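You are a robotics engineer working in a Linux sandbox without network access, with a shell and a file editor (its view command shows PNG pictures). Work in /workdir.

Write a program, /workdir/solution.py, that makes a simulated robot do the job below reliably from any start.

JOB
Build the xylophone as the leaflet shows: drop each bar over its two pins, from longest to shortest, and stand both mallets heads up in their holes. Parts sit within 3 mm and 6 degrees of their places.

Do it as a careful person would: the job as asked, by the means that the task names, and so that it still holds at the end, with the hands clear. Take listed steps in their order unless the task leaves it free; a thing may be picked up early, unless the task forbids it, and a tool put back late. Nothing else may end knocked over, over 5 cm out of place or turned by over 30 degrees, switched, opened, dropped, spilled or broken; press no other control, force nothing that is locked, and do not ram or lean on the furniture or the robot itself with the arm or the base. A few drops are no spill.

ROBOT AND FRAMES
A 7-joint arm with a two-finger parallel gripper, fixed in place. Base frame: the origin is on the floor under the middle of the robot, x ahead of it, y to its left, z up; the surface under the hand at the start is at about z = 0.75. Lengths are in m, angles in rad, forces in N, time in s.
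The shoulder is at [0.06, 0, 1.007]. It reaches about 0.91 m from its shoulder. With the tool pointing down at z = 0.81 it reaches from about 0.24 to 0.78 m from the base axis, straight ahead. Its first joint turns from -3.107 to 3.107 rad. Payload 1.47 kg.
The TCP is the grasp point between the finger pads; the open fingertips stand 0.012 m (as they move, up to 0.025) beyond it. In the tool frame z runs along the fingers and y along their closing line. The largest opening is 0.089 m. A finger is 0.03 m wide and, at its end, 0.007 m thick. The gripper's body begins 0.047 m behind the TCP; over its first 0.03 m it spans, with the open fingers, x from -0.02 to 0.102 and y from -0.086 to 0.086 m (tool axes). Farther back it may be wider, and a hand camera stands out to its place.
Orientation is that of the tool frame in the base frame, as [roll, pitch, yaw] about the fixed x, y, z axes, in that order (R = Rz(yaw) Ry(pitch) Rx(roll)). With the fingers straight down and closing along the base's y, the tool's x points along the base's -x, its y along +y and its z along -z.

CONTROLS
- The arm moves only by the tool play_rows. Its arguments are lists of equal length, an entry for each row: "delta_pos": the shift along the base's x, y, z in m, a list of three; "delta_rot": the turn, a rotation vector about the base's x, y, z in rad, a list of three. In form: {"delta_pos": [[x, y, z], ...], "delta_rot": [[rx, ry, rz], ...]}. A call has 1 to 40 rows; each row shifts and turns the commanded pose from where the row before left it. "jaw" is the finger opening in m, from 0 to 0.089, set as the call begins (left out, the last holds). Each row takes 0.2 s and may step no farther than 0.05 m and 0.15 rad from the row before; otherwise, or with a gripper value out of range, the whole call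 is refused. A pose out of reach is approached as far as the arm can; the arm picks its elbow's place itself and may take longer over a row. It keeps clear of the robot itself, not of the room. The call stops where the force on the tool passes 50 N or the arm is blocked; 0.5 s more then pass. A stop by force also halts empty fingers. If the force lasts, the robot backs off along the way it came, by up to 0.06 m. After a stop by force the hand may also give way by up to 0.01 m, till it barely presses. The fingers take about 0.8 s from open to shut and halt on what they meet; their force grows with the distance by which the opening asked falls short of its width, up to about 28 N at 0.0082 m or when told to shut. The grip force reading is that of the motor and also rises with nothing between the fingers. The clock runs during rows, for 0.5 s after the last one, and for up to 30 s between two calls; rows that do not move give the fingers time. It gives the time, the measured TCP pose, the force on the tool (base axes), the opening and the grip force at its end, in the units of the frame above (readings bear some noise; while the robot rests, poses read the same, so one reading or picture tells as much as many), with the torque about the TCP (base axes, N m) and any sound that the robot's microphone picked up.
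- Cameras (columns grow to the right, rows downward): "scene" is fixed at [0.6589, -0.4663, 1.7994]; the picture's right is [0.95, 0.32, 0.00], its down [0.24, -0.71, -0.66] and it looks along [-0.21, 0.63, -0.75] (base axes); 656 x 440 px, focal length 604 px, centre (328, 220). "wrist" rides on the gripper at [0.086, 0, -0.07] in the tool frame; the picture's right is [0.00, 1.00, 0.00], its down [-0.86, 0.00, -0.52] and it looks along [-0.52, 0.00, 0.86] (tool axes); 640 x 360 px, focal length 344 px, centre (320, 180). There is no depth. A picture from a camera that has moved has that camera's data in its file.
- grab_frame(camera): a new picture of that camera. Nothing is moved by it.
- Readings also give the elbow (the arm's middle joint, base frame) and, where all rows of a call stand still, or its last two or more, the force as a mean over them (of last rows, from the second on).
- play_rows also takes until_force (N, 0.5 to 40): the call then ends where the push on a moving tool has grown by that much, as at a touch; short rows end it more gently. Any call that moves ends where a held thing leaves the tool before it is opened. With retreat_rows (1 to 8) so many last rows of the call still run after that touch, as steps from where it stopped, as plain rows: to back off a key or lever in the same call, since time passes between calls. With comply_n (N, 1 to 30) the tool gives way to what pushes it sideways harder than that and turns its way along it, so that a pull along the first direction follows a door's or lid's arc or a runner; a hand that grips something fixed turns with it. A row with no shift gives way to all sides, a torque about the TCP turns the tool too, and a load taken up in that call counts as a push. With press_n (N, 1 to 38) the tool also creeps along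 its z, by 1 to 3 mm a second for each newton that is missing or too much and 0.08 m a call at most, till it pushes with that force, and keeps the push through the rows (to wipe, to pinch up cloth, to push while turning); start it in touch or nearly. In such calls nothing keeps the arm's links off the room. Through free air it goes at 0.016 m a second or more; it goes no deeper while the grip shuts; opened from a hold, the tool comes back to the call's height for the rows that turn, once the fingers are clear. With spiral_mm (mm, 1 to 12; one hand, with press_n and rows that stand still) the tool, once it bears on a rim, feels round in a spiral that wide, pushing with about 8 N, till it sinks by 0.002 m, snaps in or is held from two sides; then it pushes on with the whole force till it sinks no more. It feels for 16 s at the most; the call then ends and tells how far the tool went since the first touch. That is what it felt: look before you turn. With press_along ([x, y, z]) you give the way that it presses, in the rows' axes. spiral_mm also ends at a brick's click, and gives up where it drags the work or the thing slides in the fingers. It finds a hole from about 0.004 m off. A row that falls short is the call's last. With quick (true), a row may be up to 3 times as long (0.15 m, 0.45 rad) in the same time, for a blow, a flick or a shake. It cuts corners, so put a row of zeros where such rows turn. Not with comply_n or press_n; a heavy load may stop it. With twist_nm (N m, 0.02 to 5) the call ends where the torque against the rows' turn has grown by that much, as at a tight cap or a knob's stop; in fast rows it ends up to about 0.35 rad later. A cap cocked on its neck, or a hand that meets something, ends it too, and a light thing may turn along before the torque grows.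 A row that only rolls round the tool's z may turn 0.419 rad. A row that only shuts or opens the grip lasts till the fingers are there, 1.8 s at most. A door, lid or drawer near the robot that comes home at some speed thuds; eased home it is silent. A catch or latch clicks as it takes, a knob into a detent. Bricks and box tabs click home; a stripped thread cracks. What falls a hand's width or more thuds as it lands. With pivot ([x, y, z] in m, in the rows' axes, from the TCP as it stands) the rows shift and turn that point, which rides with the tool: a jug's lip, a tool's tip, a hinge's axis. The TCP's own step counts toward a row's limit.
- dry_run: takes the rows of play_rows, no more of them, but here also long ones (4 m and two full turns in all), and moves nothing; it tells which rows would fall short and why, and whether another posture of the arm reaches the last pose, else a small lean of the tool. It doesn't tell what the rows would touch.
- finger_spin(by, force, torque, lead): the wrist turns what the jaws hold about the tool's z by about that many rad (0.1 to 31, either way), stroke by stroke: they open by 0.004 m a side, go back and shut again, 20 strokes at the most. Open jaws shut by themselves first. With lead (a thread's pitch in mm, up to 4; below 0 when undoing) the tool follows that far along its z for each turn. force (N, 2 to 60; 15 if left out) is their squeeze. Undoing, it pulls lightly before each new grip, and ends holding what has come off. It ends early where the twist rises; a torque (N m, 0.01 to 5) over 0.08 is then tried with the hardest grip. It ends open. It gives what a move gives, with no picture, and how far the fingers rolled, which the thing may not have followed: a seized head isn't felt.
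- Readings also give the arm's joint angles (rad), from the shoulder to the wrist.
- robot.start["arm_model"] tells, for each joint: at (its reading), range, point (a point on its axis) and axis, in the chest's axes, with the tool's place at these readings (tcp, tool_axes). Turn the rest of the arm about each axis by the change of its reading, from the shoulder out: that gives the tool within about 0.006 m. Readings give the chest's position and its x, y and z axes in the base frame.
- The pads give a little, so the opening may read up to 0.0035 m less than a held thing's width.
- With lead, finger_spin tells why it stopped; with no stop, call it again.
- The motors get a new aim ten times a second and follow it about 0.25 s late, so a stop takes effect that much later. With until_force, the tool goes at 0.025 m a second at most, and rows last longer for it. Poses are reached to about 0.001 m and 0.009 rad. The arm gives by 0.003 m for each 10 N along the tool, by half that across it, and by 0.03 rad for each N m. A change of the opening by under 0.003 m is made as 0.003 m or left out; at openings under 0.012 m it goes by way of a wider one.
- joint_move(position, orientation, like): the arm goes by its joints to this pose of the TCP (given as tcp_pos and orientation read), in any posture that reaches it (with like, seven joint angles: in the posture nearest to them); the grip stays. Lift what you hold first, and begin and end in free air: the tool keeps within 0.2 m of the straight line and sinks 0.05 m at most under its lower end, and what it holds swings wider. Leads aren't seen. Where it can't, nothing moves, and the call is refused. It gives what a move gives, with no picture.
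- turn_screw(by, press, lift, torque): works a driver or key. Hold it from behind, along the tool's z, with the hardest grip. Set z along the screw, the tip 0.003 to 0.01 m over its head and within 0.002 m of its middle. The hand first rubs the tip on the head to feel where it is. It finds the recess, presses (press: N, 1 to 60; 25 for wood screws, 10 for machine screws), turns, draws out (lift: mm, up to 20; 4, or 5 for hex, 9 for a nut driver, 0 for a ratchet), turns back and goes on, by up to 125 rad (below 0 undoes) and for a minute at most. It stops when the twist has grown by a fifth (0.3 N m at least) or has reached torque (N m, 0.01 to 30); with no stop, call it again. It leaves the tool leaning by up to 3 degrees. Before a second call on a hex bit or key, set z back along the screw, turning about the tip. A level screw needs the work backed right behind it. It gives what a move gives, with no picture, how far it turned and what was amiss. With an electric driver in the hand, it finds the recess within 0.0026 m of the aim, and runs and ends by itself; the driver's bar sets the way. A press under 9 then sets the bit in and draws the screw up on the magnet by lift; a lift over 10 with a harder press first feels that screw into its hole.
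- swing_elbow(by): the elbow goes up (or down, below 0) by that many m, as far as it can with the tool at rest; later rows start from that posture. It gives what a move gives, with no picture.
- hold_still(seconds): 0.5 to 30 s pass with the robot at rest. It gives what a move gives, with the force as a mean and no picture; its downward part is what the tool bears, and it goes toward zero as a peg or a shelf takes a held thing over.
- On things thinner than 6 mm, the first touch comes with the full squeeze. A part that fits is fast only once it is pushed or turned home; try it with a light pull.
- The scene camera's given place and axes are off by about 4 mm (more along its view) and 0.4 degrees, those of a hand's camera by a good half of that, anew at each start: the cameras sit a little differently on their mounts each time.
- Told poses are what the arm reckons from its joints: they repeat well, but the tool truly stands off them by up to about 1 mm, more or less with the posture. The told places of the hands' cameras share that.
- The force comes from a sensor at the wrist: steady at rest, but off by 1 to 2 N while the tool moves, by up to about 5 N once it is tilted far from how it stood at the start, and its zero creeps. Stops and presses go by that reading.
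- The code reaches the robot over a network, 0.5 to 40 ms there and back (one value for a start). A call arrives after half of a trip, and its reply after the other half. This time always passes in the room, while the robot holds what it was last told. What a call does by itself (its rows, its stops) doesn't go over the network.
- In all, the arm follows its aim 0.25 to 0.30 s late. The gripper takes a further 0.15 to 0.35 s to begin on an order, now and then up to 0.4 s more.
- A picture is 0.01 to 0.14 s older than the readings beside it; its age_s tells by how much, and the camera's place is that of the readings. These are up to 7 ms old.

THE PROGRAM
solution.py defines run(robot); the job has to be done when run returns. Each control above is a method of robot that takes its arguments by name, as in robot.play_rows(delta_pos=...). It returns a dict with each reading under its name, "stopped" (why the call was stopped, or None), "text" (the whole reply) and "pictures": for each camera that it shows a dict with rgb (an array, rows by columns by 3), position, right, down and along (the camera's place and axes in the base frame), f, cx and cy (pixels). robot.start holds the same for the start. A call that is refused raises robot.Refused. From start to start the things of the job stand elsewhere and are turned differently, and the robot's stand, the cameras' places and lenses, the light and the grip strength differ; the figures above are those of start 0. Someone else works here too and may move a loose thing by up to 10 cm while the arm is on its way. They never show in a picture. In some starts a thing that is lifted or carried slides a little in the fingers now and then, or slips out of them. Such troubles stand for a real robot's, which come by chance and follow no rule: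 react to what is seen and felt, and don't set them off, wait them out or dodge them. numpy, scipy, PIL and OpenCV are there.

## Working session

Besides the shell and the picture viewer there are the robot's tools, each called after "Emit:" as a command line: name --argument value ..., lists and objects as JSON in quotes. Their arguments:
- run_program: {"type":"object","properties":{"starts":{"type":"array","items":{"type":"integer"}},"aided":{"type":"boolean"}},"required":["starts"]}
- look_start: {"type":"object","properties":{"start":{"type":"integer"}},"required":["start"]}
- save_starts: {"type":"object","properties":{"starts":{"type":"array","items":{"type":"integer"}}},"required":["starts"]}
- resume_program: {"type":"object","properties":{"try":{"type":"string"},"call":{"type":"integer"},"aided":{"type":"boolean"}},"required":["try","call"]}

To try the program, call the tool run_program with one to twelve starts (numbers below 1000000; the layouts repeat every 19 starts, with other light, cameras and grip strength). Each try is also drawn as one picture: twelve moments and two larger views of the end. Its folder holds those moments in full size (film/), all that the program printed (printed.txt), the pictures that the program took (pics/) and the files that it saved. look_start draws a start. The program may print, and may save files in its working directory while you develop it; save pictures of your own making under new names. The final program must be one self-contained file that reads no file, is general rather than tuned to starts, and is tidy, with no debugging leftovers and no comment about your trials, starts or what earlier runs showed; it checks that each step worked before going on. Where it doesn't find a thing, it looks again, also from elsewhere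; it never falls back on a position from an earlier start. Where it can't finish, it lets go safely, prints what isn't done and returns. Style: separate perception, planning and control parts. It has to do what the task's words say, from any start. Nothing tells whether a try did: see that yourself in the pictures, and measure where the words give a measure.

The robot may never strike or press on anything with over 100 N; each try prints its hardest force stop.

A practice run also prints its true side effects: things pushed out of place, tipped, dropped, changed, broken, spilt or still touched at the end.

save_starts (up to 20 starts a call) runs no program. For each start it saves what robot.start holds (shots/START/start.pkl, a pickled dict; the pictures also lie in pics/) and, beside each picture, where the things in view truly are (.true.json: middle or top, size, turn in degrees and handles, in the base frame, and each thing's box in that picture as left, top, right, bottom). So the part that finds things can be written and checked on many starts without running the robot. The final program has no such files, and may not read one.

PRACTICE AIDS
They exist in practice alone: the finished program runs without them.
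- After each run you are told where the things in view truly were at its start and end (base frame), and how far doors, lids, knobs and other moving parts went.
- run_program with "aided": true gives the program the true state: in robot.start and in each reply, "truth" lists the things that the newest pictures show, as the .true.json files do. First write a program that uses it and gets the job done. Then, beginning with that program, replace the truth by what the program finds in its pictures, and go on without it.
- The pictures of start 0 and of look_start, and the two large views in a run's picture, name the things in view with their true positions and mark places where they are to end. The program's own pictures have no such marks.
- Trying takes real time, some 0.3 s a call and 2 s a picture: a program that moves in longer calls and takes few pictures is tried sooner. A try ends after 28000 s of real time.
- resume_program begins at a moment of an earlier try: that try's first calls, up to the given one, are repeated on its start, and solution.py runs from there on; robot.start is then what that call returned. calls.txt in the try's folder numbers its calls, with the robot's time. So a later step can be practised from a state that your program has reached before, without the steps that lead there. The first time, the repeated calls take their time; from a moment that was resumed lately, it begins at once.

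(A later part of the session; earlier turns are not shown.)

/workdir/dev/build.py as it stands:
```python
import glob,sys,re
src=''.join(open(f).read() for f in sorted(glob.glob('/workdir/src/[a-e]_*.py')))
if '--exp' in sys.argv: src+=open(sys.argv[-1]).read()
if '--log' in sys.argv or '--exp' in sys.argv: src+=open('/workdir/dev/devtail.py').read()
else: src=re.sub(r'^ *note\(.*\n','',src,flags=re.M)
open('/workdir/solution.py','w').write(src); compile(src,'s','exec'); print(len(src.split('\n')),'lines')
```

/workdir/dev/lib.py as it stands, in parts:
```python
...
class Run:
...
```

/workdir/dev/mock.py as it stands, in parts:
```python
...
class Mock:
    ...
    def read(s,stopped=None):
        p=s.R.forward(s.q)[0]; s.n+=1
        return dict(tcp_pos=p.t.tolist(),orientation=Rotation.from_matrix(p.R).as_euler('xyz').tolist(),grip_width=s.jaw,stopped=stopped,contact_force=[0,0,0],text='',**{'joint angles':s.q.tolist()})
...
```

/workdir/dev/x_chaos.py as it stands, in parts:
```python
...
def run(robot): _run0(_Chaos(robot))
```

```bash
cd /workdir && ls runs | tail -20; for d in runs/016_start*; do echo == $d; cat $d/printed.txt | tr '\n' ';'; echo; grep CHAOS $d/notes.txt; done
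```

```text
014_start11
014_start12
014_start13
014_start3
014_start4
014_start7
014_start9
015_start13
015_start14
015_start15
015_start16
015_start17
015_start18
015_start3
016_start0
016_start14
016_start5
016_start6
016_start7
016_start9
== runs/016_start0
teal bar: it slipped out of the fingers;pink bar: it slipped out of the fingers;pink bar: it slipped out of the fingers;mallet 2: it slipped out of the fingers;mallet 2: it slipped out of the fingers;mallet 2: it has to be laid down and taken anew;putting down: it slipped out of the fingers;mallet 1: it isn't to be seen;mallet 1: it isn't to be seen;mallet 1: it isn't to be seen;mallet 1: it isn't to be seen;mallet 1: it isn't to be seen;mallet 1: it isn't to be seen;Not done: mallet 1;
   #181/p52 CHAOS drop 6 13 [0.2299, 0.5275, 0.8847]
   #282/p76 CHAOS drop 5 14 [0.5367, 0.2047, 0.8853]
   #310/p83 CHAOS drop 5 10 [0.4495, 0.2424, 0.8851]
   #373/p99 CHAOS drop 31 40 [0.4388, 0.1689, 1.0493]
   #424/p115 CHAOS drop 13 40 [0.1402, 0.5454, 1.0498]
   #456/p123 CHAOS drop 8 18 [0.3298, 0.4401, 1.0551]
== runs/016_start14
yellow bar: it slipped out of the fingers;green bar: it slipped out of the fingers;purple bar: it slipped out of the fingers;mallet 2: it slipped out of the fingers;mallet 2: it slipped out of the fingers;mallet 1: it slipped out of the fingers;mallet 1: it isn't to be seen;mallet 1: it isn't to be seen;mallet 1: it isn't to be seen;mallet 1: it isn't to be seen;mallet 1: it isn't to be seen;Not done: mallet 1;
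   #116/p35 CHAOS drop 11 14 [0.2764, 0.5066, 0.8847]
   #239/p72 CHAOS drop 12 18 [0.5161, 0.316, 0.8858]
   #339/p96 CHAOS drop 8 18 [0.245, 0.5423, 0.8853]
   #424/p118 CHAOS drop 6 40 [0.5414, 0.0652, 1.0496]
   #450/p124 CHAOS drop 6 40 [0.6171, 0.1423, 1.05]
   #538/p149 CHAOS drop 21 40 [0.2463, 0.4889, 1.0499]
== runs/016_start5
red bar: it slipped out of the fingers;orange bar: it slipped out of the fingers;orange bar: it slipped out of the fingers;orange bar: it isn't to be seen;orange bar: it isn't to be seen;orange bar: it isn't to be seen;orange bar: it isn't to be seen;Not done: orange bar, yellow bar, green bar, teal bar, blue bar, purple bar, pink bar, mallet 1, mallet 2;
   #40/p13 CHAOS drop 12 18 [0.3279, 0.4358, 0.8852]
   #101/p29 CHAOS drop 3 12 [0.6068, 0.2473, 0.8842]
   #127/p35 CHAOS drop 6 9 [0.4813, 0.341, 0.8851]
== runs/016_start6
yellow bar: it slipped out of the fingers;blue bar: it slipped out of the fingers;purple bar: it slipped out of the fingers;purple bar: it slipped out of the fingers;mallet 2: it slipped out of the fingers;mallet 2: it slipped out of the fingers;mallet 2: it has to be laid down and taken anew;mallet 2: it slipped out of the fingers;mallet 2: it has to be laid down and taken anew;putting down: it slipped out of the fingers;mallet 2: it has to be laid down and taken anew;putting down: it slipped out of the fingers;Not done: mallet 1, mallet 2;
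   #100/p29 CHAOS drop 2 10 [0.1609, 0.6729, 0.8853]
   #215/p58 CHAOS drop 2 11 [0.6333, 0.2704, 0.8857]
   #268/p71 CHAOS drop 1 18 [0.201, 0.6328, 0.8478]
   #296/p78 CHAOS drop 6 18 [0.2644, 0.538, 0.8849]
   #385/p101 CHAOS drop 18 40 [0.5806, 0.1164, 1.0498]
   #419/p110 CHAOS drop 36 40 [0.456, 0.364, 1.0504]
   #484/p127 CHAOS drop 28 40 [0.5488, 0.288, 1.051]
   #516/p136 CHAOS drop 4 20 [0.6856, 0.447, 0.9665]
   #552/p146 CHAOS drop 4 21 [0.3212, 0.4097, 1.0582]
== runs/016_start7
red bar: it slipped out of the fingers;green bar: it slipped out of the fingers;green bar: it slipped out of the fingers;pink bar: it slipped out of the fingers;pink bar: it isn't to be seen;pink bar: it isn't to be seen;pink bar: it isn't to be seen;pink bar: it isn't to be seen;pink bar: it isn't to be seen;Not done: pink bar, mallet 1, mallet 2;
   #71/p24 CHAOS drop 1 16 [0.1277, 0.5913, 0.8478]
   #184/p53 CHAOS drop 4 13 [0.6, 0.1756, 0.8848]
   #209/p59 CHAOS drop 3 10 [0.5882, 0.2596, 0.8846]
   #334/p89 CHAOS drop 6 15 [0.5119, 0.2147, 0.8853]
== runs/016_start9
orange bar: it slipped out of the fingers;orange bar: it isn't to be seen;orange bar: it isn't to be seen;orange bar: it isn't to be seen;orange bar: it isn't to be seen;orange bar: it isn't to be seen;Not done: orange bar, yellow bar, green bar, teal bar, blue bar, purple bar, pink bar, mallet 1, mallet 2;
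   #75/p23 CHAOS drop 6 15 [0.4824, 0.2697, 0.8852]
```

```bash
cd /workdir && cat dev/mont.py; ls runs/016_start5 runs/016_start5/film; tail -30 runs/016_start5/notes.txt | cut -c1-220; cat dev/moved.py
```

```text
import sys, cv2, numpy as np, os
# usage: mont.py out cols scale files...
out=sys.argv[1]; cols=int(sys.argv[2]); sc=float(sys.argv[3]); fs=sys.argv[4:]
ims=[]
for f in fs:
    im=cv2.imread(f); im=cv2.resize(im,None,fx=sc,fy=sc,interpolation=cv2.INTER_CUBIC if sc>1 else cv2.INTER_AREA)
    cv2.putText(im,os.path.basename(f)[:-4],(3,14),0,0.5,(0,255,255),1); ims.append(im)
h=max(i.shape[0] for i in ims); w=max(i.shape[1] for i in ims)
ims=[cv2.copyMakeBorder(i,0,h-i.shape[0],0,w-i.shape[1],0) for i in ims]
while len(ims)%cols: ims.append(np.zeros_like(ims[0]))
cv2.imwrite(out,np.vstack([np.hstack(ims[i:i+cols]) for i in range(0,len(ims),cols)]))
runs/016_start5:
calls.txt
film
film.png
log.pkl
notes.txt
pics
printed.txt
solution.py

runs/016_start5/film:
00_0s.png
01_68s.png
02_118s.png
03_221s.png
04_428s.png
05_600s.png
06_814s.png
07_1008s.png
08_1330s.png
09_1701s.png
10_1886s.png
11_2092s.png
   #1578/p491 measure orange bar [0.4427, 0.4028, 0.774] 1.0500 None
   #1584/p493 measure orange bar [0.5352, 0.1619, 0.774] 1.0500 None
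   #1593/p496 measure orange bar [0.4745, 0.34, 0.774] 1.0500 None
   #1599/p498 measure orange bar [0.4359, 0.3385, 0.774] 1.0500 None
   #1599/p498 elbow [0.913, -0.286, -0.269, 2.171, -0.054, 0.894, -0.063] [-1.4246, 0.4988, 2.2159, 2.1461, -0.4941, 0.9919, 0.26]
   #1606/p499 elbow [-0.812, 0.641, 2.763, 2.407, -0.319, 1.009, 0.257] [1.8486, -0.5877, -0.0, 2.4179, -0.0001, 0.9626, 0.0006]
   #1608/p499 refused
   #1611/p500 elbow [1.086, 0.492, 1.011, 1.466, -0.518, 1.073, 0.29] [0.9344, 0.7526, 1.4053, 1.4262, -0.8925, 1.2491, 0.4634]
   #1618/p502 measure orange bar [-0.0817, 0.4122, 0.774] 1.0500 None
   #1624/p504 measure orange bar [0.0194, 0.4757, 0.774] 1.0500 None
   #1624/p504 elbow [-0.201, 0.929, 2.161, 2.183, -0.911, 1.292, 0.567] [1.5253, -0.3697, 0.0, 2.2541, 0.0576, 0.9114, -0.1564]
   #1636/p507 measure orange bar [0.5356, 0.1611, 0.774] 1.0500 None
   #1642/p509 measure orange bar [0.3024, 0.0905, 0.774] 1.0500 None
   #1646/p510 elbow [0.733, -0.253, -0.602, 2.018, -0.148, 1.335, 0.133] [0.8409, 0.8537, 1.9898, 1.8944, -0.8208, 1.5724, 0.6295]
   #1655/p512 elbow [0.11, 1.072, 2.306, 2.297, -0.988, 1.482, 0.906] [-0.5591, 0.6534, 2.6073, 2.3653, -0.497, 1.062, 0.5277]
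   #1659/p513 measure orange bar [-0.0137, 0.4204, 0.774] 1.0500 None
   #1665/p515 measure orange bar [0.01, 0.4512, 0.774] 1.0500 None
   #1666/p515 elbow [-0.529, 0.443, 2.14, 2.005, -0.377, 1.396, 0.326] [-0.1498, 0.8215, 2.0313, 1.9599, -0.7155, 1.6141, 0.6144]
   #1671/p516 elbow [-0.194, 0.768, 2.035, 1.967, -0.672, 1.58, 0.571] [1.3999, -0.2, -0.0, 2.0158, 0.0003, 1.3266, 0.0009]
   #1678/p517 elbow [1.316, -0.202, 0.077, 2.016, 0.014, 1.325, -0.009] [-0.1498, 0.8215, 2.0313, 1.9599, -0.7155, 1.6141, 0.6144]
   #1684/p518 measure orange bar [-0.2477, 0.3201, 0.774] 1.0500 None
   #1684/p518 elbow [0.744, 0.562, 1.824, 1.824, -0.578, 1.4, 0.325] [0.9206, 0.9303, 1.9384, 1.7892, -0.9107, 1.6392, 0.5482]
   #1691/p520 measure orange bar [-0.2615, 0.3312, 0.774] 1.0500 None
   #1692/p520 elbow [-0.012, 1.031, 2.072, 1.936, -0.873, 1.77, 0.737] [1.3999, -0.2, -0.0, 2.0158, 0.0003, 1.3266, 0.0009]
   #1704/p523 measure orange bar [0.5506, 0.0965, 0.774] 1.0500 None
   #1710/p525 measure orange bar [0.2922, -0.1747, 0.774] 1.0500 None
   #1719/p528 measure orange bar [0.4785, -0.2072, 0.774] 1.0500 None
   #1725/p530 measure orange bar [0.4747, -0.2165, 0.774] 1.0500 None
orange bar: it isn't to be seen
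Not done: orange bar, yellow bar, green bar, teal bar, blue bar, purple bar, pink bar, mallet 1, mallet 2
import glob,re,json,sys,os
import numpy as np
for d in sorted(glob.glob('/workdir/runs/'+sys.argv[1]+'*')):
    if not os.path.exists(d+'/notes.txt'): continue
    s=int(d.split('start')[1]); tr=json.load(open(f'/workdir/shots/{s%19}/pics/000_scene.true.json'))['things']
    T={t['name']:np.array(t['centre']) for t in tr}
    seen=set(); prev=''
    for l in open(d+'/notes.txt'):
        if not l.startswith('   #') and 'done' not in l: print(os.path.basename(d),l.strip())
        m=re.search(r'grasp (\w+ bar) \[(\S+) (\S+) (\S+) yaw (\S+) pitch (\S+) roll (\S+)\]',l)
        if m:
            p=np.array([float(m[i]) for i in (2,3,4)]); 
            if m[1] in T and np.linalg.norm((p-T[m[1]])[:2])>.006: print(os.path.basename(d),'   ',m[1],'first' if m[1] not in seen else 'again','off',np.round(p-T[m[1]],3),'pitch',m[6],'roll',m[7])
            seen.add(m[1])
        m=re.search(r'calibrated \[(\S+) (\S+)',l)
        if m and np.linalg.norm(np.array([float(m[1]),float(m[2])])-T['xylophone frame'][:2])>.004: print(os.path.basename(d),'frame off')
```

```bash
cd /workdir && for s in 5 7 9; do grep -A12 CHAOS runs/016_start$s/notes.txt | tail -13 | cut -c1-150; echo; done; ls runs/016_start5/pics | head -5
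```

```text
   #127/p35 CHAOS drop 6 9 [0.4813, 0.341, 0.8851]
orange bar: it slipped out of the fingers
   #138/p38 measure orange bar [0.4369, 0.4229, 0.774] 1.0500 None
   #144/p40 measure orange bar [0.4766, 0.3399, 0.774] 1.0500 None
   #153/p43 measure orange bar [0.3707, 0.5704, 0.774] 1.0500 None
   #159/p45 measure orange bar [0.4685, 0.3428, 0.774] 1.0500 None
   #169/p49 measure orange bar [0.3359, 0.5395, 0.774] 1.0500 None
   #175/p51 measure orange bar [0.3409, 0.4021, 0.774] 1.0500 None
   #178/p52 elbow [2.429, -0.347, -1.822, 1.723, -0.449, 1.009, 0.288] [0.4274, 0.1132, 0.0, 1.7423, -0.0, 0.9374, 0.0013]
   #187/p54 measure orange bar [0.3794, 0.5246, 0.7775] 1.0500 None
   #193/p56 measure orange bar [0.3793, 0.506, 0.7775] 1.0500 None
   #203/p60 measure orange bar [0.4286, 0.481, 0.8151] 1.0500 None
   #209/p62 measure orange bar [0.4378, 0.3488, 0.8151] 1.0500 None

   #334/p89 CHAOS drop 6 15 [0.5119, 0.2147, 0.8853]
   #335/p89 ROBOT heard: thud [2.667, 0.475, -1.902, 2.428, 0.555, 0.956, 0.93]
pink bar: it slipped out of the fingers
   #337/p89 elbow [2.812, 0.559, -2.246, 2.091, 0.431, 1.435, 0.97] [0.8155, -0.3022, 0.0, 2.1116, -0.0016, 1.332, 1.364]
   #405/p112 elbow [0.19, 0.325, -0.295, 1.487, 0.124, 0.993, -0.073] [-0.968, 0.7496, 1.4041, 1.4295, -0.8905, 1.2454, 0.4619]
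   #412/p113 elbow [-0.293, 0.646, 2.04, 1.977, -0.564, 1.501, 0.483] [-0.2828, 0.654, 2.0381, 1.98, -0.5759, 1.5063, 0.4953]
   #417/p114 elbow [-0.316, 0.611, 2.044, 1.983, -0.538, 1.485, 0.466] [1.4001, -0.2015, -0.0, 2.0172, -0.0003, 1.3257, -0.0006]
pink bar: it isn't to be seen
   #494/p140 elbow [0.442, 0.374, -0.618, 1.471, 0.271, 1.021, -0.148] [-0.967, 0.7506, 1.4045, 1.4282, -0.8922, 1.2473, 0.4637]
   #501/p141 elbow [-0.304, 0.641, 2.047, 1.984, -0.562, 1.496, 0.482] [-0.2828, 0.654, 2.0381, 1.98, -0.5759, 1.5063, 0.4953]
   #506/p142 elbow [-0.325, 0.611, 2.049, 1.986, -0.534, 1.482, 0.466] [1.4001, -0.2015, -0.0, 2.0172, -0.0003, 1.3257, -0.0006]
pink bar: it isn't to be seen
   #586/p169 elbow [0.4, 0.361, -0.559, 1.48, 0.241, 1.009, -0.134] [-0.9672, 0.7501, 1.404, 1.429, -0.8918, 1.2464, 0.4632]

   #75/p23 CHAOS drop 6 15 [0.4824, 0.2697, 0.8852]
   #76/p23 ROBOT heard: thud [0.11, -0.145, 0.873, 2.396, 0.145, 0.841, -1.45]
orange bar: it slipped out of the fingers
   #78/p23 elbow [0.12, -0.349, 0.74, 2.051, 0.239, 1.356, -1.553] [0.9942, -0.24, 0.0, 2.054, -0.0025, 1.3285, -1.3357]
   #89/p26 measure orange bar [0.3673, 0.3687, 0.774] 1.0500 None
   #95/p28 measure orange bar [0.2998, 0.3644, 0.774] 1.0500 None
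   #104/p31 measure orange bar [0.4382, 0.4799, 0.774] 1.0500 None
   #110/p33 measure orange bar [0.3866, 0.4005, 0.774] 1.0500 None
   #120/p37 measure orange bar [0.4059, 0.4731, 0.774] 1.0500 None
   #126/p39 measure orange bar [0.3774, 0.4457, 0.774] 1.0500 None
   #135/p42 measure orange bar [0.4042, 0.4891, 0.774] 1.0500 None
   #141/p44 measure orange bar [0.4039, 0.4787, 0.774] 1.0500 None
   #150/p47 measure orange bar [0.4329, 0.4501, 0.7772] 1.0500 None

000_scene.json
000_scene.png
000_wrist.json
000_wrist.png
001_scene.json
```

```bash
cd /workdir && cat > /tmp/a.py <<'E'
exec(open('/workdir/dev/lib.py').read())
import subprocess
fs=[]
for s,ps in ((5,(36,39,40,44)),(7,(90,91,92,93)),(9,(24,25,27,28))):
    r=Run(f'016_start{s}'); fs+=[r.files[p-1] for p in ps]
subprocess.run(['python3','dev/mont.py','/tmp/m.png','4','0.75']+fs)
E
python3 /tmp/a.py
```

```text
(no output)
```

View /tmp/m.png

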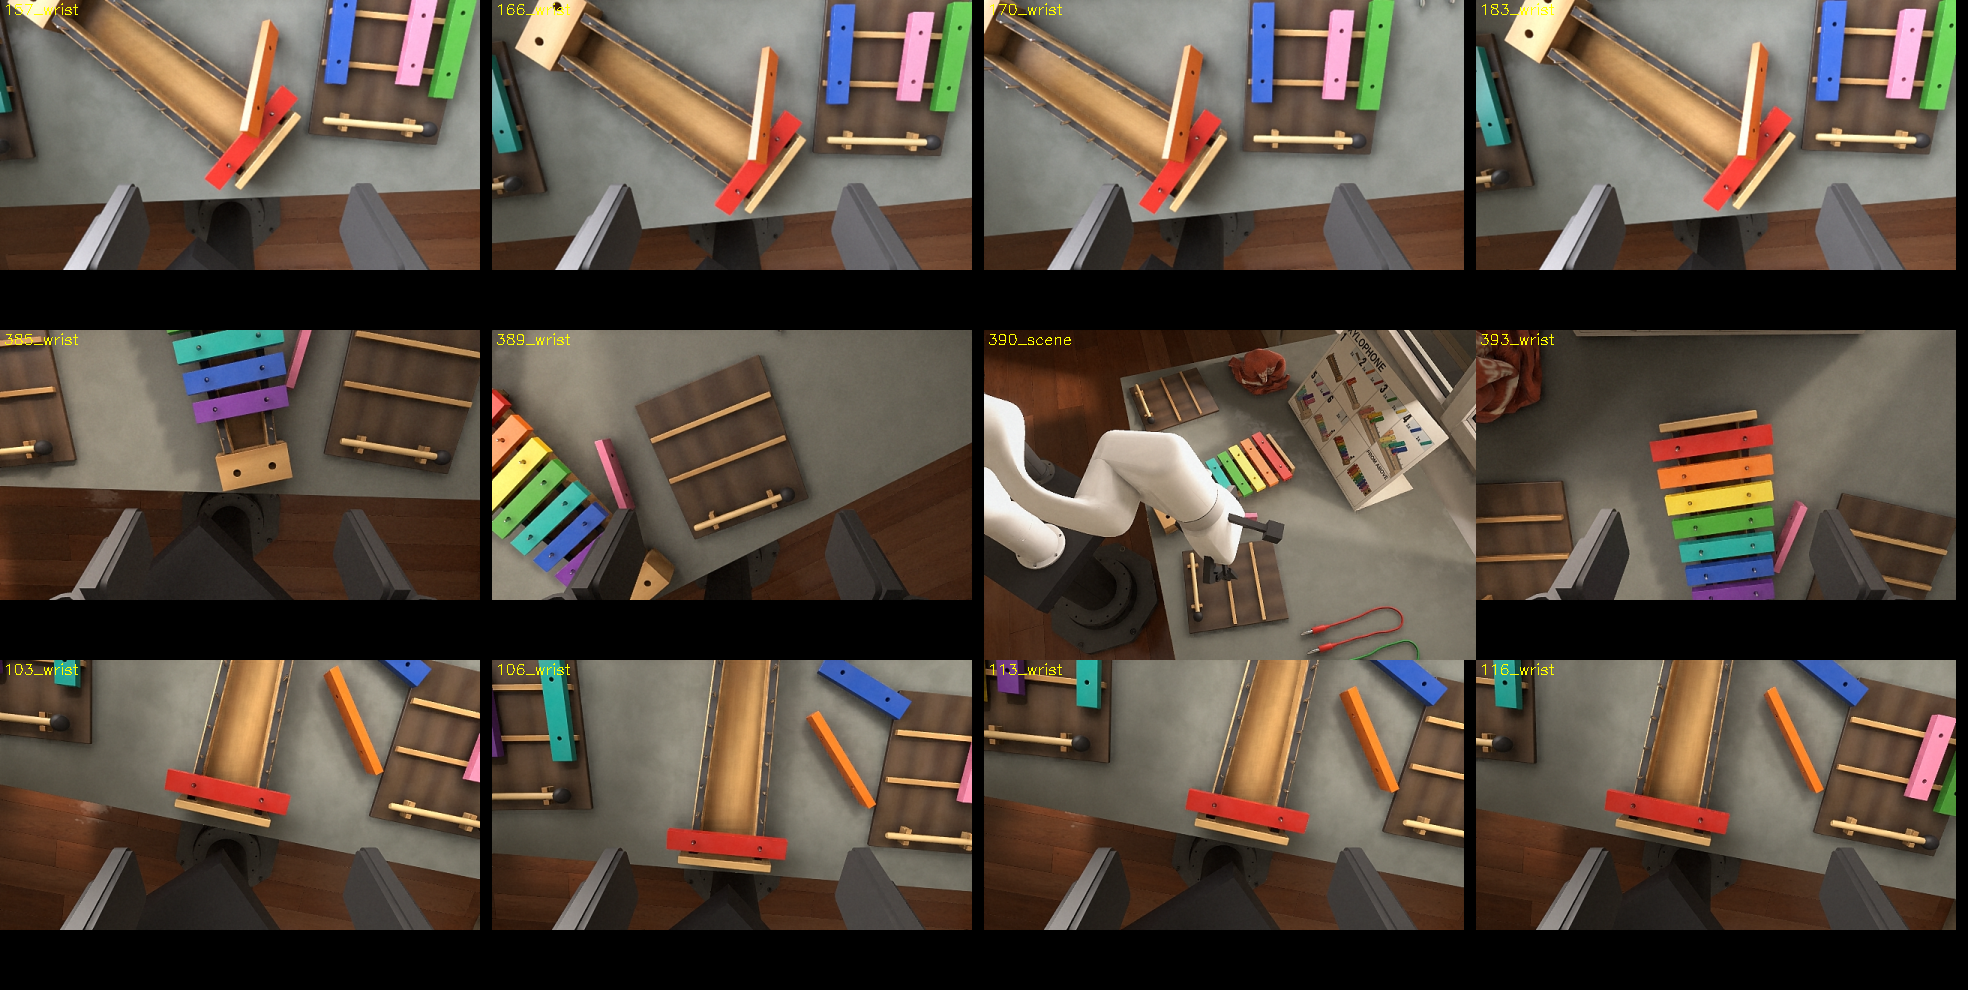

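```bash
cd /workdir && cp -r src old/src_v5 && python3 dev/build.py --log
```

```text
1995 lines
```

Emit:
run_program --starts '[1019,2020,3021,4022,5023,6024,7025,8026,9027,10028]'

```text
start 1019: the program ran to its end; ended at 570 s after 368 calls; force stops 0; side effects: none; picture: runs/017_start1019/film.png
truly, at the start (base frame, m): xylophone frame middle [0.336, 0.419, 0.782], turned -47.0 degrees; red bar middle [0.09, 0.593, 0.771], turned -43.0 degrees; orange bar middle [0.534, 0.171, 0.771], turned -45.0 degrees; yellow bar middle [0.013, 0.665, 0.771], turned -43.0 degrees; green bar middle [0.634, 0.074, 0.767], turned -13.0 degrees; teal bar middle [0.129, 0.556, 0.771], turned -43.0 degrees; blue bar middle [0.496, 0.208, 0.771], turned -45.0 degrees; purple bar middle [0.052, 0.629, 0.771], turned -43.0 degrees; pink bar middle [0.571, 0.133, 0.771], turned -45.0 degrees; mallet middle [-0.015, 0.524, 0.774], turned 47.0 degrees; mallet middle [0.464, 0.068, 0.774], turned 45.0 degrees; bar board middle [0.532, 0.132, 0.762], turned -45.0 degrees; xylophone leaflet middle [0.608, 0.602, 0.883], turned -30.0 degrees
truly, at the end (base frame, m): xylophone frame middle [0.336, 0.419, 0.782], turned -47.0 degrees; red bar middle [0.226, 0.536, 0.801], turned -46.0 degrees; orange bar middle [0.253, 0.506, 0.801], turned -47.0 degrees; yellow bar middle [0.281, 0.477, 0.801], turned -47.0 degrees; green bar middle [0.308, 0.447, 0.801], turned -48.0 degrees; teal bar middle [0.336, 0.419, 0.801], turned -47.0 degrees; blue bar middle [0.362, 0.39, 0.801], turned -47.0 degrees; purple bar middle [0.39, 0.36, 0.801], turned -48.0 degrees; pink bar middle [0.418, 0.331, 0.801], turned -47.0 degrees; mallet middle [0.436, 0.275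, 0.847], turned -125.0 degrees; mallet middle [0.473, 0.31, 0.847], turned -86.0 degrees; bar board middle [0.533, 0.132, 0.762], turned -45.0 degrees; red plug middle [0.744, 0.121, 0.757], turned 135.0 degrees; red plug middle [0.774, 0.091, 0.757], turned 135.0 degrees
mallet 1: it has been moved
The xylophone is built.

start 2020: the program ran to its end; ended at 600 s after 384 calls; force stops 0; side effects: none; picture: runs/017_start2020/film.png
truly, at the start (base frame, m): xylophone frame middle [0.4, 0.344, 0.782], turned -42.0 degrees; red bar middle [0.241, 0.604, 0.771], turned -45.0 degrees; orange bar middle [0.675, 0.171, 0.771], turned -45.0 degrees; yellow bar middle [0.167, 0.679, 0.771], turned -45.0 degrees; green bar middle [0.75, 0.096, 0.771], turned -45.0 degrees; teal bar middle [0.279, 0.567, 0.771], turned -45.0 degrees; blue bar middle [0.649, 0.266, 0.763], turned -44.0 degrees; purple bar middle [0.204, 0.642, 0.771], turned -45.0 degrees; pink bar middle [0.712, 0.133, 0.771], turned -45.0 degrees; mallet middle [0.134, 0.539, 0.774], turned 45.0 degrees; mallet middle [0.605, 0.068, 0.774], turned 45.0 degrees
truly, at the end (base frame, m): xylophone frame middle [0.4, 0.344, 0.782], turned -42.0 degrees; red bar middle [0.28, 0.451, 0.801], turned -42.0 degrees; orange bar middle [0.309, 0.424, 0.801], turned -41.0 degrees; yellow bar middle [0.34, 0.397, 0.801], turned -43.0 degrees; green bar middle [0.37, 0.37, 0.801], turned -41.0 degrees; teal bar middle [0.399, 0.344, 0.801], turned -42.0 degrees; blue bar middle [0.429, 0.317, 0.801], turned -42.0 degrees; purple bar middle [0.459, 0.29, 0.801], turned -41.0 degrees; pink bar middle [0.489, 0.264, 0.801], turned -42.0 degrees; mallet middle [0.511, 0.209,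 0.847], turned -131.0 degrees; mallet middle [0.546, 0.247, 0.847], turned -101.0 degrees; bar board middle [0.674, 0.133, 0.762], turned -45.0 degrees
The xylophone is built.

start 3021: the program ran to its end; ended at 519 s after 329 calls; force stops 0; side effects: none; picture: runs/017_start3021/film.png
truly, at the start (base frame, m): xylophone frame middle [0.311, 0.376, 0.782], turned -72.0 degrees; red bar middle [0.151, 0.646, 0.771], turned -49.0 degrees; orange bar middle [0.569, 0.206, 0.771], turned -45.0 degrees; yellow bar middle [0.081, 0.726, 0.771], turned -49.0 degrees; green bar middle [0.644, 0.131, 0.771], turned -45.0 degrees; teal bar middle [0.186, 0.606, 0.771], turned -49.0 degrees; blue bar middle [0.532, 0.244, 0.771], turned -45.0 degrees; purple bar middle [0.116, 0.686, 0.771], turned -49.0 degrees; pink bar middle [0.606, 0.169, 0.771], turned -45.0 degrees; mallet middle [0.039, 0.587, 0.774], turned 41.0 degrees; mallet middle [0.499, 0.103, 0.774], turned 45.0 degrees; bar board middle [0.568, 0.168, 0.762], turned -45.0 degrees
truly, at the end (base frame, m): xylophone frame middle [0.311, 0.376, 0.782], turned -72.0 degrees; red bar middle [0.262, 0.527, 0.801], turned -72.0 degrees; orange bar middle [0.275, 0.49, 0.801], turned -72.0 degrees; yellow bar middle [0.286, 0.452, 0.801], turned -72.0 degrees; green bar middle [0.299, 0.414, 0.801], turned -73.0 degrees; teal bar middle [0.311, 0.376, 0.801], turned -72.0 degrees; blue bar middle [0.324, 0.338, 0.801], turned -73.0 degrees; purple bar middle [0.336, 0.3, 0.801], turned -73.0 degrees; pink bar middle [0.349, 0.262, 0.801], turned -73.0 degrees; mallet middle [0.34, 0.203, 0.847], turned 169.0 degrees; mallet middle [0.39, 0.218, 0.847], turned -91.0 degrees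; bar board middle [0.568, 0.168, 0.762], turned -45.0 degrees
The xylophone is built.

start 4022: the program ran to its end; ended at 605 s after 379 calls; force stops 0; side effects: none; picture: runs/017_start4022/film.png
truly, at the start (base frame, m): xylophone frame middle [0.311, 0.467, 0.782], turned -158.0 degrees; red bar middle [0.114, 0.683, 0.771], turned -49.0 degrees; orange bar middle [0.534, 0.241, 0.771], turned -45.0 degrees; yellow bar middle [0.045, 0.763, 0.771], turned -49.0 degrees; green bar middle [0.66, 0.161, 0.756], turned -45.0 degrees; teal bar middle [0.148, 0.643, 0.771], turned -49.0 degrees; blue bar middle [0.558, 0.351, 0.764], turned -56.0 degrees; purple bar middle [0.079, 0.723, 0.771], turned -49.0 degrees; pink bar middle [0.571, 0.204, 0.771], turned -45.0 degrees; mallet middle [0.002, 0.625, 0.774], turned 41.0 degrees; mallet middle [0.464, 0.138, 0.774], turned 45.0 degrees; bar board middle [0.532, 0.203, 0.762], turned -45.0 degrees
truly, at the end (base frame, m): xylophone frame middle [0.311, 0.467, 0.782], turned -158.0 degrees; red bar middle [0.46, 0.527, 0.801], turned 22.0 degrees; orange bar middle [0.422, 0.511, 0.801], turned 22.0 degrees; yellow bar middle [0.385, 0.496, 0.801], turned 22.0 degrees; green bar middle [0.349, 0.482, 0.801], turned 22.0 degrees; teal bar middle [0.311, 0.466, 0.801], turned 22.0 degrees; blue bar middle [0.275, 0.451, 0.801], turned 23.0 degrees; purple bar middle [0.237, 0.437, 0.801], turned 23.0 degrees; pink bar middle [0.2, 0.422, 0.801], turned 22.0 degrees; mallet middle [0.14, 0.425, 0.847], turned -166.0 degrees; mallet middle [0.16, 0.377, 0.847], turned -66.0 degrees
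finding the frame: the views of the frame don't agree
The xylophone is built.

start 5023: the program ran to its end; ended at 636 s after 401 calls; force stops 0; side effects: none; picture: runs/017_start5023/film.png
truly, at the start (base frame, m): xylophone frame middle [0.397, 0.382, 0.782], turned -121.0 degrees; red bar middle [0.133, 0.597, 0.771], turned -38.0 degrees; orange bar middle [0.564, 0.198, 0.771], turned -53.0 degrees; yellow bar middle [0.049, 0.662, 0.771], turned -38.0 degrees; green bar middle [0.628, 0.113, 0.771], turned -53.0 degrees; teal bar middle [0.229, 0.54, 0.765], turned -138.0 degrees; blue bar middle [0.532, 0.248, 0.771], turned -62.0 degrees; purple bar middle [0.091, 0.63, 0.771], turned -38.0 degrees; pink bar middle [0.596, 0.155, 0.771], turned -53.0 degrees; mallet middle [0.035, 0.518, 0.774], turned 52.0 degrees; mallet middle [0.481, 0.104, 0.774], turned 37.0 degrees; bar board middle [0.557, 0.159, 0.762], turned -53.0 degrees
truly, at the end (base frame, m): xylophone frame middle [0.397, 0.382, 0.782], turned -121.0 degrees; red bar middle [0.48, 0.519, 0.801], turned -120.0 degrees; orange bar middle [0.459, 0.485, 0.801], turned -121.0 degrees; yellow bar middle [0.439, 0.451, 0.801], turned -121.0 degrees; green bar middle [0.417, 0.417, 0.801], turned -122.0 degrees; teal bar middle [0.397, 0.383, 0.801], turned 59.0 degrees; blue bar middle [0.376, 0.348, 0.801], turned -121.0 degrees; purple bar middle [0.356, 0.313, 0.801], turned -122.0 degrees; pink bar middle [0.335, 0.281, 0.801], turned -121.0 degrees; mallet middle [0.284, 0.247, 0.847], turned 160.0 degrees; mallet middle [0.328, 0.22, 0.847], turned 151.0 degrees; bar board middle [0.557, 0.159, 0.762], turned -53.0 degrees
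truly, parts that move: synthesizer tune knob turns from 0 (shut) to 270 (open) degrees: 135 at the start, 135 to 135 on the way, 135 at the end; synthesizer speed knob turns from 0 (shut) to 270 (open) degrees: 135 at the start, 135 to 135 on the way, 135 at the end; synthesizer decay knob turns from 0 (shut) to 270 (open) degrees: 135 at the start, 135 to 135 on the way, 135 at the end
The xylophone is built.

start 6024: the program ran to its end; ended at 541 s after 353 calls; force stops 0; side effects: none; picture: runs/017_start6024/film.png
truly, at the start (base frame, m): xylophone frame middle [0.372, 0.37, 0.782], turned -57.0 degrees; red bar middle [0.171, 0.604, 0.771], turned -45.0 degrees; orange bar middle [0.604, 0.171, 0.771], turned -45.0 degrees; yellow bar middle [0.096, 0.679, 0.771], turned -45.0 degrees; green bar middle [0.754, 0.133, 0.764], turned -12.0 degrees; teal bar middle [0.208, 0.567, 0.771], turned -45.0 degrees; blue bar middle [0.567, 0.208, 0.771], turned -45.0 degrees; purple bar middle [0.133, 0.642, 0.771], turned -45.0 degrees; pink bar middle [0.642, 0.133, 0.771], turned -45.0 degrees; mallet middle [0.063, 0.539, 0.774], turned 45.0 degrees; mallet middle [0.534, 0.068, 0.774], turned 45.0 degrees; bar board middle [0.603, 0.132, 0.762], turned -45.0 degrees
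truly, at the end (base frame, m): xylophone frame middle [0.372, 0.37, 0.782], turned -56.0 degrees; red bar middle [0.283, 0.503, 0.801], turned -57.0 degrees; orange bar middle [0.306, 0.469, 0.801], turned -57.0 degrees; yellow bar middle [0.328, 0.436, 0.801], turned -56.0 degrees; green bar middle [0.35, 0.403, 0.801], turned -55.0 degrees; teal bar middle [0.372, 0.369, 0.801], turned -56.0 degrees; blue bar middle [0.394, 0.337, 0.801], turned -56.0 degrees; purple bar middle [0.417, 0.303, 0.801], turned -56.0 degrees; pink bar middle [0.438, 0.269, 0.801], turned -56.0 degrees; mallet middle [0.446, 0.21, 0.847], turned -136.0 degrees; mallet middle [0.49, 0.239, 0.847], turned -96.0 degrees; bar board middle [0.604, 0.133, 0.762], turned -45.0 degrees
truly, parts that move: synthesizer tune knob turns from 0 (shut) to 270 (open) degrees: 135 at the start, 135 to 135 on the way, 135 at the end
The xylophone is built.

start 7025: the program ran to its end; ended at 558 s after 375 calls; force stops 0; side effects: none; picture: runs/017_start7025/film.png
truly, at the start (base frame, m): xylophone frame middle [0.398, 0.396, 0.782], turned -49.0 degrees; red bar middle [0.181, 0.612, 0.771], turned -42.0 degrees; orange bar middle [0.607, 0.173, 0.771], turned -44.0 degrees; yellow bar middle [0.101, 0.683, 0.771], turned -42.0 degrees; green bar middle [0.706, 0.111, 0.771], turned 146.0 degrees; teal bar middle [0.22, 0.577, 0.771], turned -42.0 degrees; blue bar middle [0.569, 0.21, 0.771], turned -44.0 degrees; purple bar middle [0.141, 0.648, 0.771], turned -42.0 degrees; pink bar middle [0.645, 0.136, 0.771], turned -44.0 degrees; mallet middle [0.077, 0.541, 0.774], turned 48.0 degrees; mallet middle [0.539, 0.068, 0.774], turned 46.0 degrees; bar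 board middle [0.606, 0.134, 0.762], turned -44.0 degrees
truly, at the end (base frame, m): xylophone frame middle [0.398, 0.396, 0.782], turned -49.0 degrees; red bar middle [0.293, 0.516, 0.801], turned -49.0 degrees; orange bar middle [0.319, 0.486, 0.801], turned -49.0 degrees; yellow bar middle [0.344, 0.456, 0.801], turned -49.0 degrees; green bar middle [0.372, 0.427, 0.801], turned 131.0 degrees; teal bar middle [0.398, 0.396, 0.801], turned -48.0 degrees; blue bar middle [0.424, 0.367, 0.801], turned -49.0 degrees; purple bar middle [0.451, 0.336, 0.801], turned -51.0 degrees; pink bar middle [0.477, 0.306, 0.801], turned -50.0 degrees; mallet middle [0.492, 0.248, 0.847], turned -128.0 degrees; mallet middle [0.532, 0.282, 0.847], turned -97.0 degrees; bar board middle [0.606, 0.134, 0.762], turned -44.0 degrees; red plug middle [0.815, 0.121, 0.757], turned 135.0 degrees
truly, parts that move: synthesizer tune knob turns from 0 (shut) to 270 (open) degrees: 135 at the start, 135 to 135 on the way, 135 at the end; synthesizer speed knob turns from 0 (shut) to 270 (open) degrees: 135 at the start, 135 to 135 on the way, 135 at the end
The xylophone is built.

start 8026: the program ran to its end; ended at 568 s after 370 calls; force stops 0; side effects: none; picture: runs/017_start8026/film.png
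truly, at the start (base frame, m): xylophone frame middle [0.45, 0.381, 0.782], turned -57.0 degrees; red bar middle [0.296, 0.655, 0.771], turned -45.0 degrees; orange bar middle [0.71, 0.206, 0.771], turned -45.0 degrees; yellow bar middle [0.221, 0.73, 0.771], turned -45.0 degrees; green bar middle [0.838, 0.134, 0.761], turned 129.0 degrees; teal bar middle [0.334, 0.618, 0.771], turned -45.0 degrees; blue bar middle [0.707, 0.283, 0.769], turned 131.0 degrees; purple bar middle [0.259, 0.693, 0.771], turned -45.0 degrees; pink bar middle [0.748, 0.169, 0.771], turned -45.0 degrees; mallet middle [0.189, 0.589, 0.774], turned 45.0 degrees; mallet middle [0.64, 0.103, 0.774], turned 45.0 degrees; bar board middle [0.709, 0.168, 0.762], turned -45.0 degrees
truly, at the end (base frame, m): xylophone frame middle [0.45, 0.381, 0.782], turned -57.0 degrees; red bar middle [0.363, 0.517, 0.801], turned -57.0 degrees; orange bar middle [0.385, 0.482, 0.801], turned -58.0 degrees; yellow bar middle [0.406, 0.449, 0.801], turned -57.0 degrees; green bar middle [0.428, 0.414, 0.801], turned 123.0 degrees; teal bar middle [0.45, 0.381, 0.801], turned -57.0 degrees; blue bar middle [0.471, 0.348, 0.801], turned 123.0 degrees; purple bar middle [0.493, 0.314, 0.801], turned -58.0 degrees; pink bar middle [0.515, 0.281, 0.801], turned -57.0 degrees; mallet middle [0.522, 0.221, 0.847], turned -136.0 degrees; mallet middle [0.566, 0.249, 0.847], turned -106.0 degrees; bar board middle [0.709, 0.169, 0.762], turned -45.0 degrees
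purple bar: it slipped out of the fingers
The xylophone is built.

start 9027: the program ran to its end; ended at 550 s after 356 calls; force stops 0; side effects: none; picture: runs/017_start9027/film.png
truly, at the start (base frame, m): xylophone frame middle [0.381, 0.32, 0.782], turned -68.0 degrees; red bar middle [0.171, 0.534, 0.771], turned -45.0 degrees; orange bar middle [0.614, 0.115, 0.771], turned -48.0 degrees; yellow bar middle [0.096, 0.608, 0.771], turned -45.0 degrees; green bar middle [0.729, 0.04, 0.767], turned -26.0 degrees; teal bar middle [0.208, 0.496, 0.771], turned -45.0 degrees; blue bar middle [0.579, 0.155, 0.771], turned -48.0 degrees; purple bar middle [0.133, 0.571, 0.771], turned -45.0 degrees; pink bar middle [0.649, 0.075, 0.771], turned -48.0 degrees; mallet middle [0.063, 0.468, 0.774], turned 45.0 degrees; mallet middle [0.538, 0.016, 0.774], turned 42.0 degrees; bar board middle [0.61, 0.076, 0.762], turned -48.0 degrees
truly, at the end (base frame, m): xylophone frame middle [0.381, 0.32, 0.782], turned -68.0 degrees; red bar middle [0.321, 0.469, 0.801], turned -68.0 degrees; orange bar middle [0.335, 0.432, 0.801], turned -69.0 degrees; yellow bar middle [0.351, 0.394, 0.801], turned -67.0 degrees; green bar middle [0.366, 0.357, 0.801], turned -67.0 degrees; teal bar middle [0.38, 0.321, 0.801], turned -68.0 degrees; blue bar middle [0.395, 0.283, 0.801], turned -68.0 degrees; purple bar middle [0.41, 0.246, 0.801], turned -69.0 degrees; pink bar middle [0.425, 0.209, 0.801], turned -68.0 degrees; mallet middle [0.422, 0.148, 0.847], turned 163.0 degrees; mallet middle [0.47, 0.169, 0.847], turned -107.0 degrees; bar board middle [0.611, 0.077, 0.762], turned -48.0 degrees
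green bar: it sits askew in the fingers
The xylophone is built.

start 10028: the program ran to its end; ended at 563 s after 369 calls; force stops 0; side effects: none; picture: runs/017_start10028/film.png
truly, at the start (base frame, m): xylophone frame middle [0.478, 0.352, 0.782], turned -44.0 degrees; red bar middle [0.241, 0.534, 0.771], turned -45.0 degrees; orange bar middle [0.693, 0.126, 0.771], turned -42.0 degrees; yellow bar middle [0.167, 0.608, 0.771], turned -45.0 degrees; green bar middle [0.796, 0.052, 0.77], turned -66.0 degrees; teal bar middle [0.279, 0.496, 0.771], turned -45.0 degrees; blue bar middle [0.654, 0.162, 0.771], turned -42.0 degrees; purple bar middle [0.204, 0.571, 0.771], turned -45.0 degrees; pink bar middle [0.732, 0.091, 0.771], turned -42.0 degrees; mallet middle [0.134, 0.468, 0.774], turned 45.0 degrees; mallet middle [0.628, 0.02, 0.774], turned 48.0 degrees; bar board middle [0.203, 0.532, 0.762], turned -45.0 degrees
truly, at the end (base frame, m): xylophone frame middle [0.478, 0.352, 0.782], turned -44.0 degrees; red bar middle [0.364, 0.464, 0.801], turned -44.0 degrees; orange bar middle [0.392, 0.436, 0.801], turned -44.0 degrees; yellow bar middle [0.42, 0.408, 0.801], turned -46.0 degrees; green bar middle [0.448, 0.38, 0.801], turned -44.0 degrees; teal bar middle [0.478, 0.352, 0.801], turned -44.0 degrees; blue bar middle [0.507, 0.324, 0.801], turned -44.0 degrees; purple bar middle [0.535, 0.297, 0.801], turned -44.0 degrees; pink bar middle [0.564, 0.268, 0.801], turned -44.0 degrees; mallet middle [0.584, 0.213, 0.847], turned -133.0 degrees; mallet middle [0.62, 0.25, 0.847], turned -103.0 degrees; bar board middle [0.694, 0.088, 0.762], turned -42.0 degrees; red plug middle [0.886, 0.05, 0.757], turned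 135.0 degrees
The xylophone is built.
```

```bash
cd /workdir; python3 dev/moved.py 017; grep -B6 -A8 "has been moved" runs/017_start1019/notes.txt | cut -c1-220; head -12 runs/017_start4022/notes.txt | cut -c1-250; grep -B6 -A8 "askew" runs/017_start9027/notes.txt | cut -c1-220
```

```text
017_start10028 The xylophone is built.
017_start1019 mallet 1: it has been moved
017_start1019 The xylophone is built.
017_start2020 The xylophone is built.
017_start3021 The xylophone is built.
017_start4022 finding the frame: the views of the frame don't agree
017_start4022 The xylophone is built.
017_start5023 The xylophone is built.
017_start6024 The xylophone is built.
017_start7025 The xylophone is built.
017_start8026 purple bar: it slipped out of the fingers
017_start8026     purple bar again off [-0.034 -0.034  0.005] pitch 5.1 roll -3.5
017_start8026 The xylophone is built.
017_start9027 green bar: it sits askew in the fingers
017_start9027     green bar again off [-0.213  0.235 -0.005] pitch 0.2 roll -2.4
017_start9027 The xylophone is built.
   #283/p75 in place mallet mm[-1.5, 0.1, -0.2] deg[0.0, -2.3, -1.4] all=0.92 head=0.88 shaft=0.93
mallet 2: done
   #293/p79 measure mallet [-0.0151, 0.5239, 0.7732] 1.0500 [-0.0763 0.5823 0.7764 yaw 136.2 pitch 1.1 roll -0.0]
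   #299/p81 measure mallet [-0.015, 0.5235, 0.7747] 0.9700 None
   #299/p81 grasp mallet [-0.0763 0.5823 0.7764 yaw 136.2 pitch 1.1 roll -0.0] [136.1645, 46.9343, -0.0] 0.0260 [-0.0122, 0.5208, 0.7878] 0.0150
   #302/p82 pre mm[-0.7, 0.3, -0.0] deg[-0.0, 0.0, -0.1] all=0.42 shaft=0.38 tip=0.88
mallet 1: it has been moved
   #313/p85 measure mallet [-0.0156, 0.5237, 0.7737] 1.0500 None
   #323/p89 measure mallet [-0.0164, 0.5235, 0.7745] 1.0500 [-0.0766 0.5824 0.7754 yaw 136.2 pitch 0.7 roll -0.0]
   #329/p91 measure mallet [-0.0152, 0.5236, 0.7743] 0.9700 None
   #329/p91 grasp mallet [-0.0766 0.5824 0.7754 yaw 136.2 pitch 0.7 roll -0.0] [136.2026, 46.5223, -0.0] 0.0260 [-0.0125, 0.521, 0.7875] 0.0150
   #332/p92 pre mm[-0.2, 0.6, -0.0] deg[-0.0, 0.0, 0.0] all=0.54 shaft=0.50 tip=1.00
   #335/p92 gripped 0.0099 mm[0.0, 0.7, 0.0] deg[0.1, 0.0, -0.1]
   #336/p92 place [-116.8233, -44.3316, -0.006]
   #341/p93 held mm[2.0, -0.6, 0.1] deg[-0.0, -0.1, -0.0] all=0.82 shaft=0.78 tip=1.00
   #1/p1 frame mm[784.0, 404.7, 459.1] deg[20.3, 24.4, 9.5]
   #4/p2 frame mm[865.9, 333.3, 306.6] deg[24.6, 26.8, 18.9]
   #16/p6 calibrated [0.3114 0.4658 0.7500 yaw -157.8 pitch -0.0 roll 0.0] mm[0.0, -2.0, -1.0] deg[-0.0, -0.2, -0.0] [0.6859, 0.8652, 0.8548, 0.4315]
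finding the frame: the views of the frame don't agree
   #21/p7 frame [0.9393, 0.9369, 0.3022, 0.3358, 0.3162, 0.2455, 0.4848]
   #33/p11 calibrated [0.3112 0.4660 0.7500 yaw -157.8 pitch 0.0 roll 0.0] mm[-0.6, -1.8, -0.6] deg[0.0, -0.2, 0.0] [0.7207, 0.8652, 0.8794, 0.4811]
finding the frame: done
   #43/p15 measure red bar [0.1141, 0.6822, 0.774] 1.0500 [0.1139 0.6820 0.7772 yaw -139.2 pitch -0.0 roll 1.5]
   #49/p17 measure red bar [0.1139, 0.682, 0.7772] 0.8850 [0.1137 0.6821 0.7767 yaw 40.8 pitch -0.0 roll -0.1]
   #49/p17 grasp red bar [0.1137 0.6821 0.7767 yaw 40.8 pitch -0.0 roll -0.1] [40.7513, -0.0116, -0.0] 0.0400 [0.1077, 0.6769, 0.7907] 0.0110
   #52/p18 pre mm[0.0, 0.2, 0.1] deg[-0.0, 0.0, -0.0] all=1.00 end=1.00 hole=1.00 side=1.00
   #55/p18 gripped 0.0279 mm[-0.0, 0.3, 0.0] deg[0.3, -0.0, 0.2]
   #111/p32 in place yellow bar mm[0.3, 0.5, 0.6] deg[0.0, -0.1, 0.8] all=1.00 end=1.00 hole=1.00 side=1.00
yellow bar: done
   #117/p34 measure green bar [0.7298, 0.038, 0.7711] 0.8850 [0.7298 0.0380 0.7715 yaw -118.5 pitch -3.9 roll -30.9]
   #117/p34 grasp green bar [0.7298 0.0380 0.7715 yaw -118.5 pitch -3.9 roll -30.9] [61.4588, 3.8803, 9.3483] 0.0425 [0.7257, 0.03, 0.7859] 0.0110
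   #120/p35 pre mm[-0.8, 0.2, 0.1] deg[0.3, -0.1, 0.1] all=1.00 end=1.00 hole=1.00 side=1.00
   #123/p35 gripped 0.0304 mm[-0.0, -2.1, -0.4] deg[21.7, -0.0, 0.2]
green bar: it sits askew in the fingers
   #140/p39 measure green bar [0.516, 0.2759, 0.774] 1.0500 [0.5155 0.2756 0.7614 yaw -75.0 pitch 0.1 roll -2.6]
   #146/p41 measure green bar [0.5155, 0.2756, 0.7614] 0.8850 [0.5157 0.2752 0.7617 yaw -75.0 pitch 0.2 roll -2.4]
   #146/p41 grasp green bar [0.5157 0.2752 0.7617 yaw -75.0 pitch 0.2 roll -2.4] [104.9717, -0.2083, 0.0] 0.0400 [0.5177, 0.2675, 0.7757] 0.0110
   #149/p42 pre mm[-0.6, 0.3, -0.1] deg[0.0, 0.1, 0.0] all=1.00 end=1.00 hole=1.00 side=1.00
   #152/p42 gripped 0.0281 mm[-0.0, 0.3, 0.0] deg[2.3, -0.0, 0.2]
   #153/p42 place [21.7182, -0.3098, 0.0145]
   #157/p43 held mm[0.3, -0.3, 0.2] deg[-0.0, 0.0, 0.1] all=1.00 hole=1.00 side=1.00
   #157/p43 track mm[0.1, 0.4, -0.2] deg[0.0, -0.0, -0.1] all=0.86 felt=0.93 pin=0.88 plate=0.56
```

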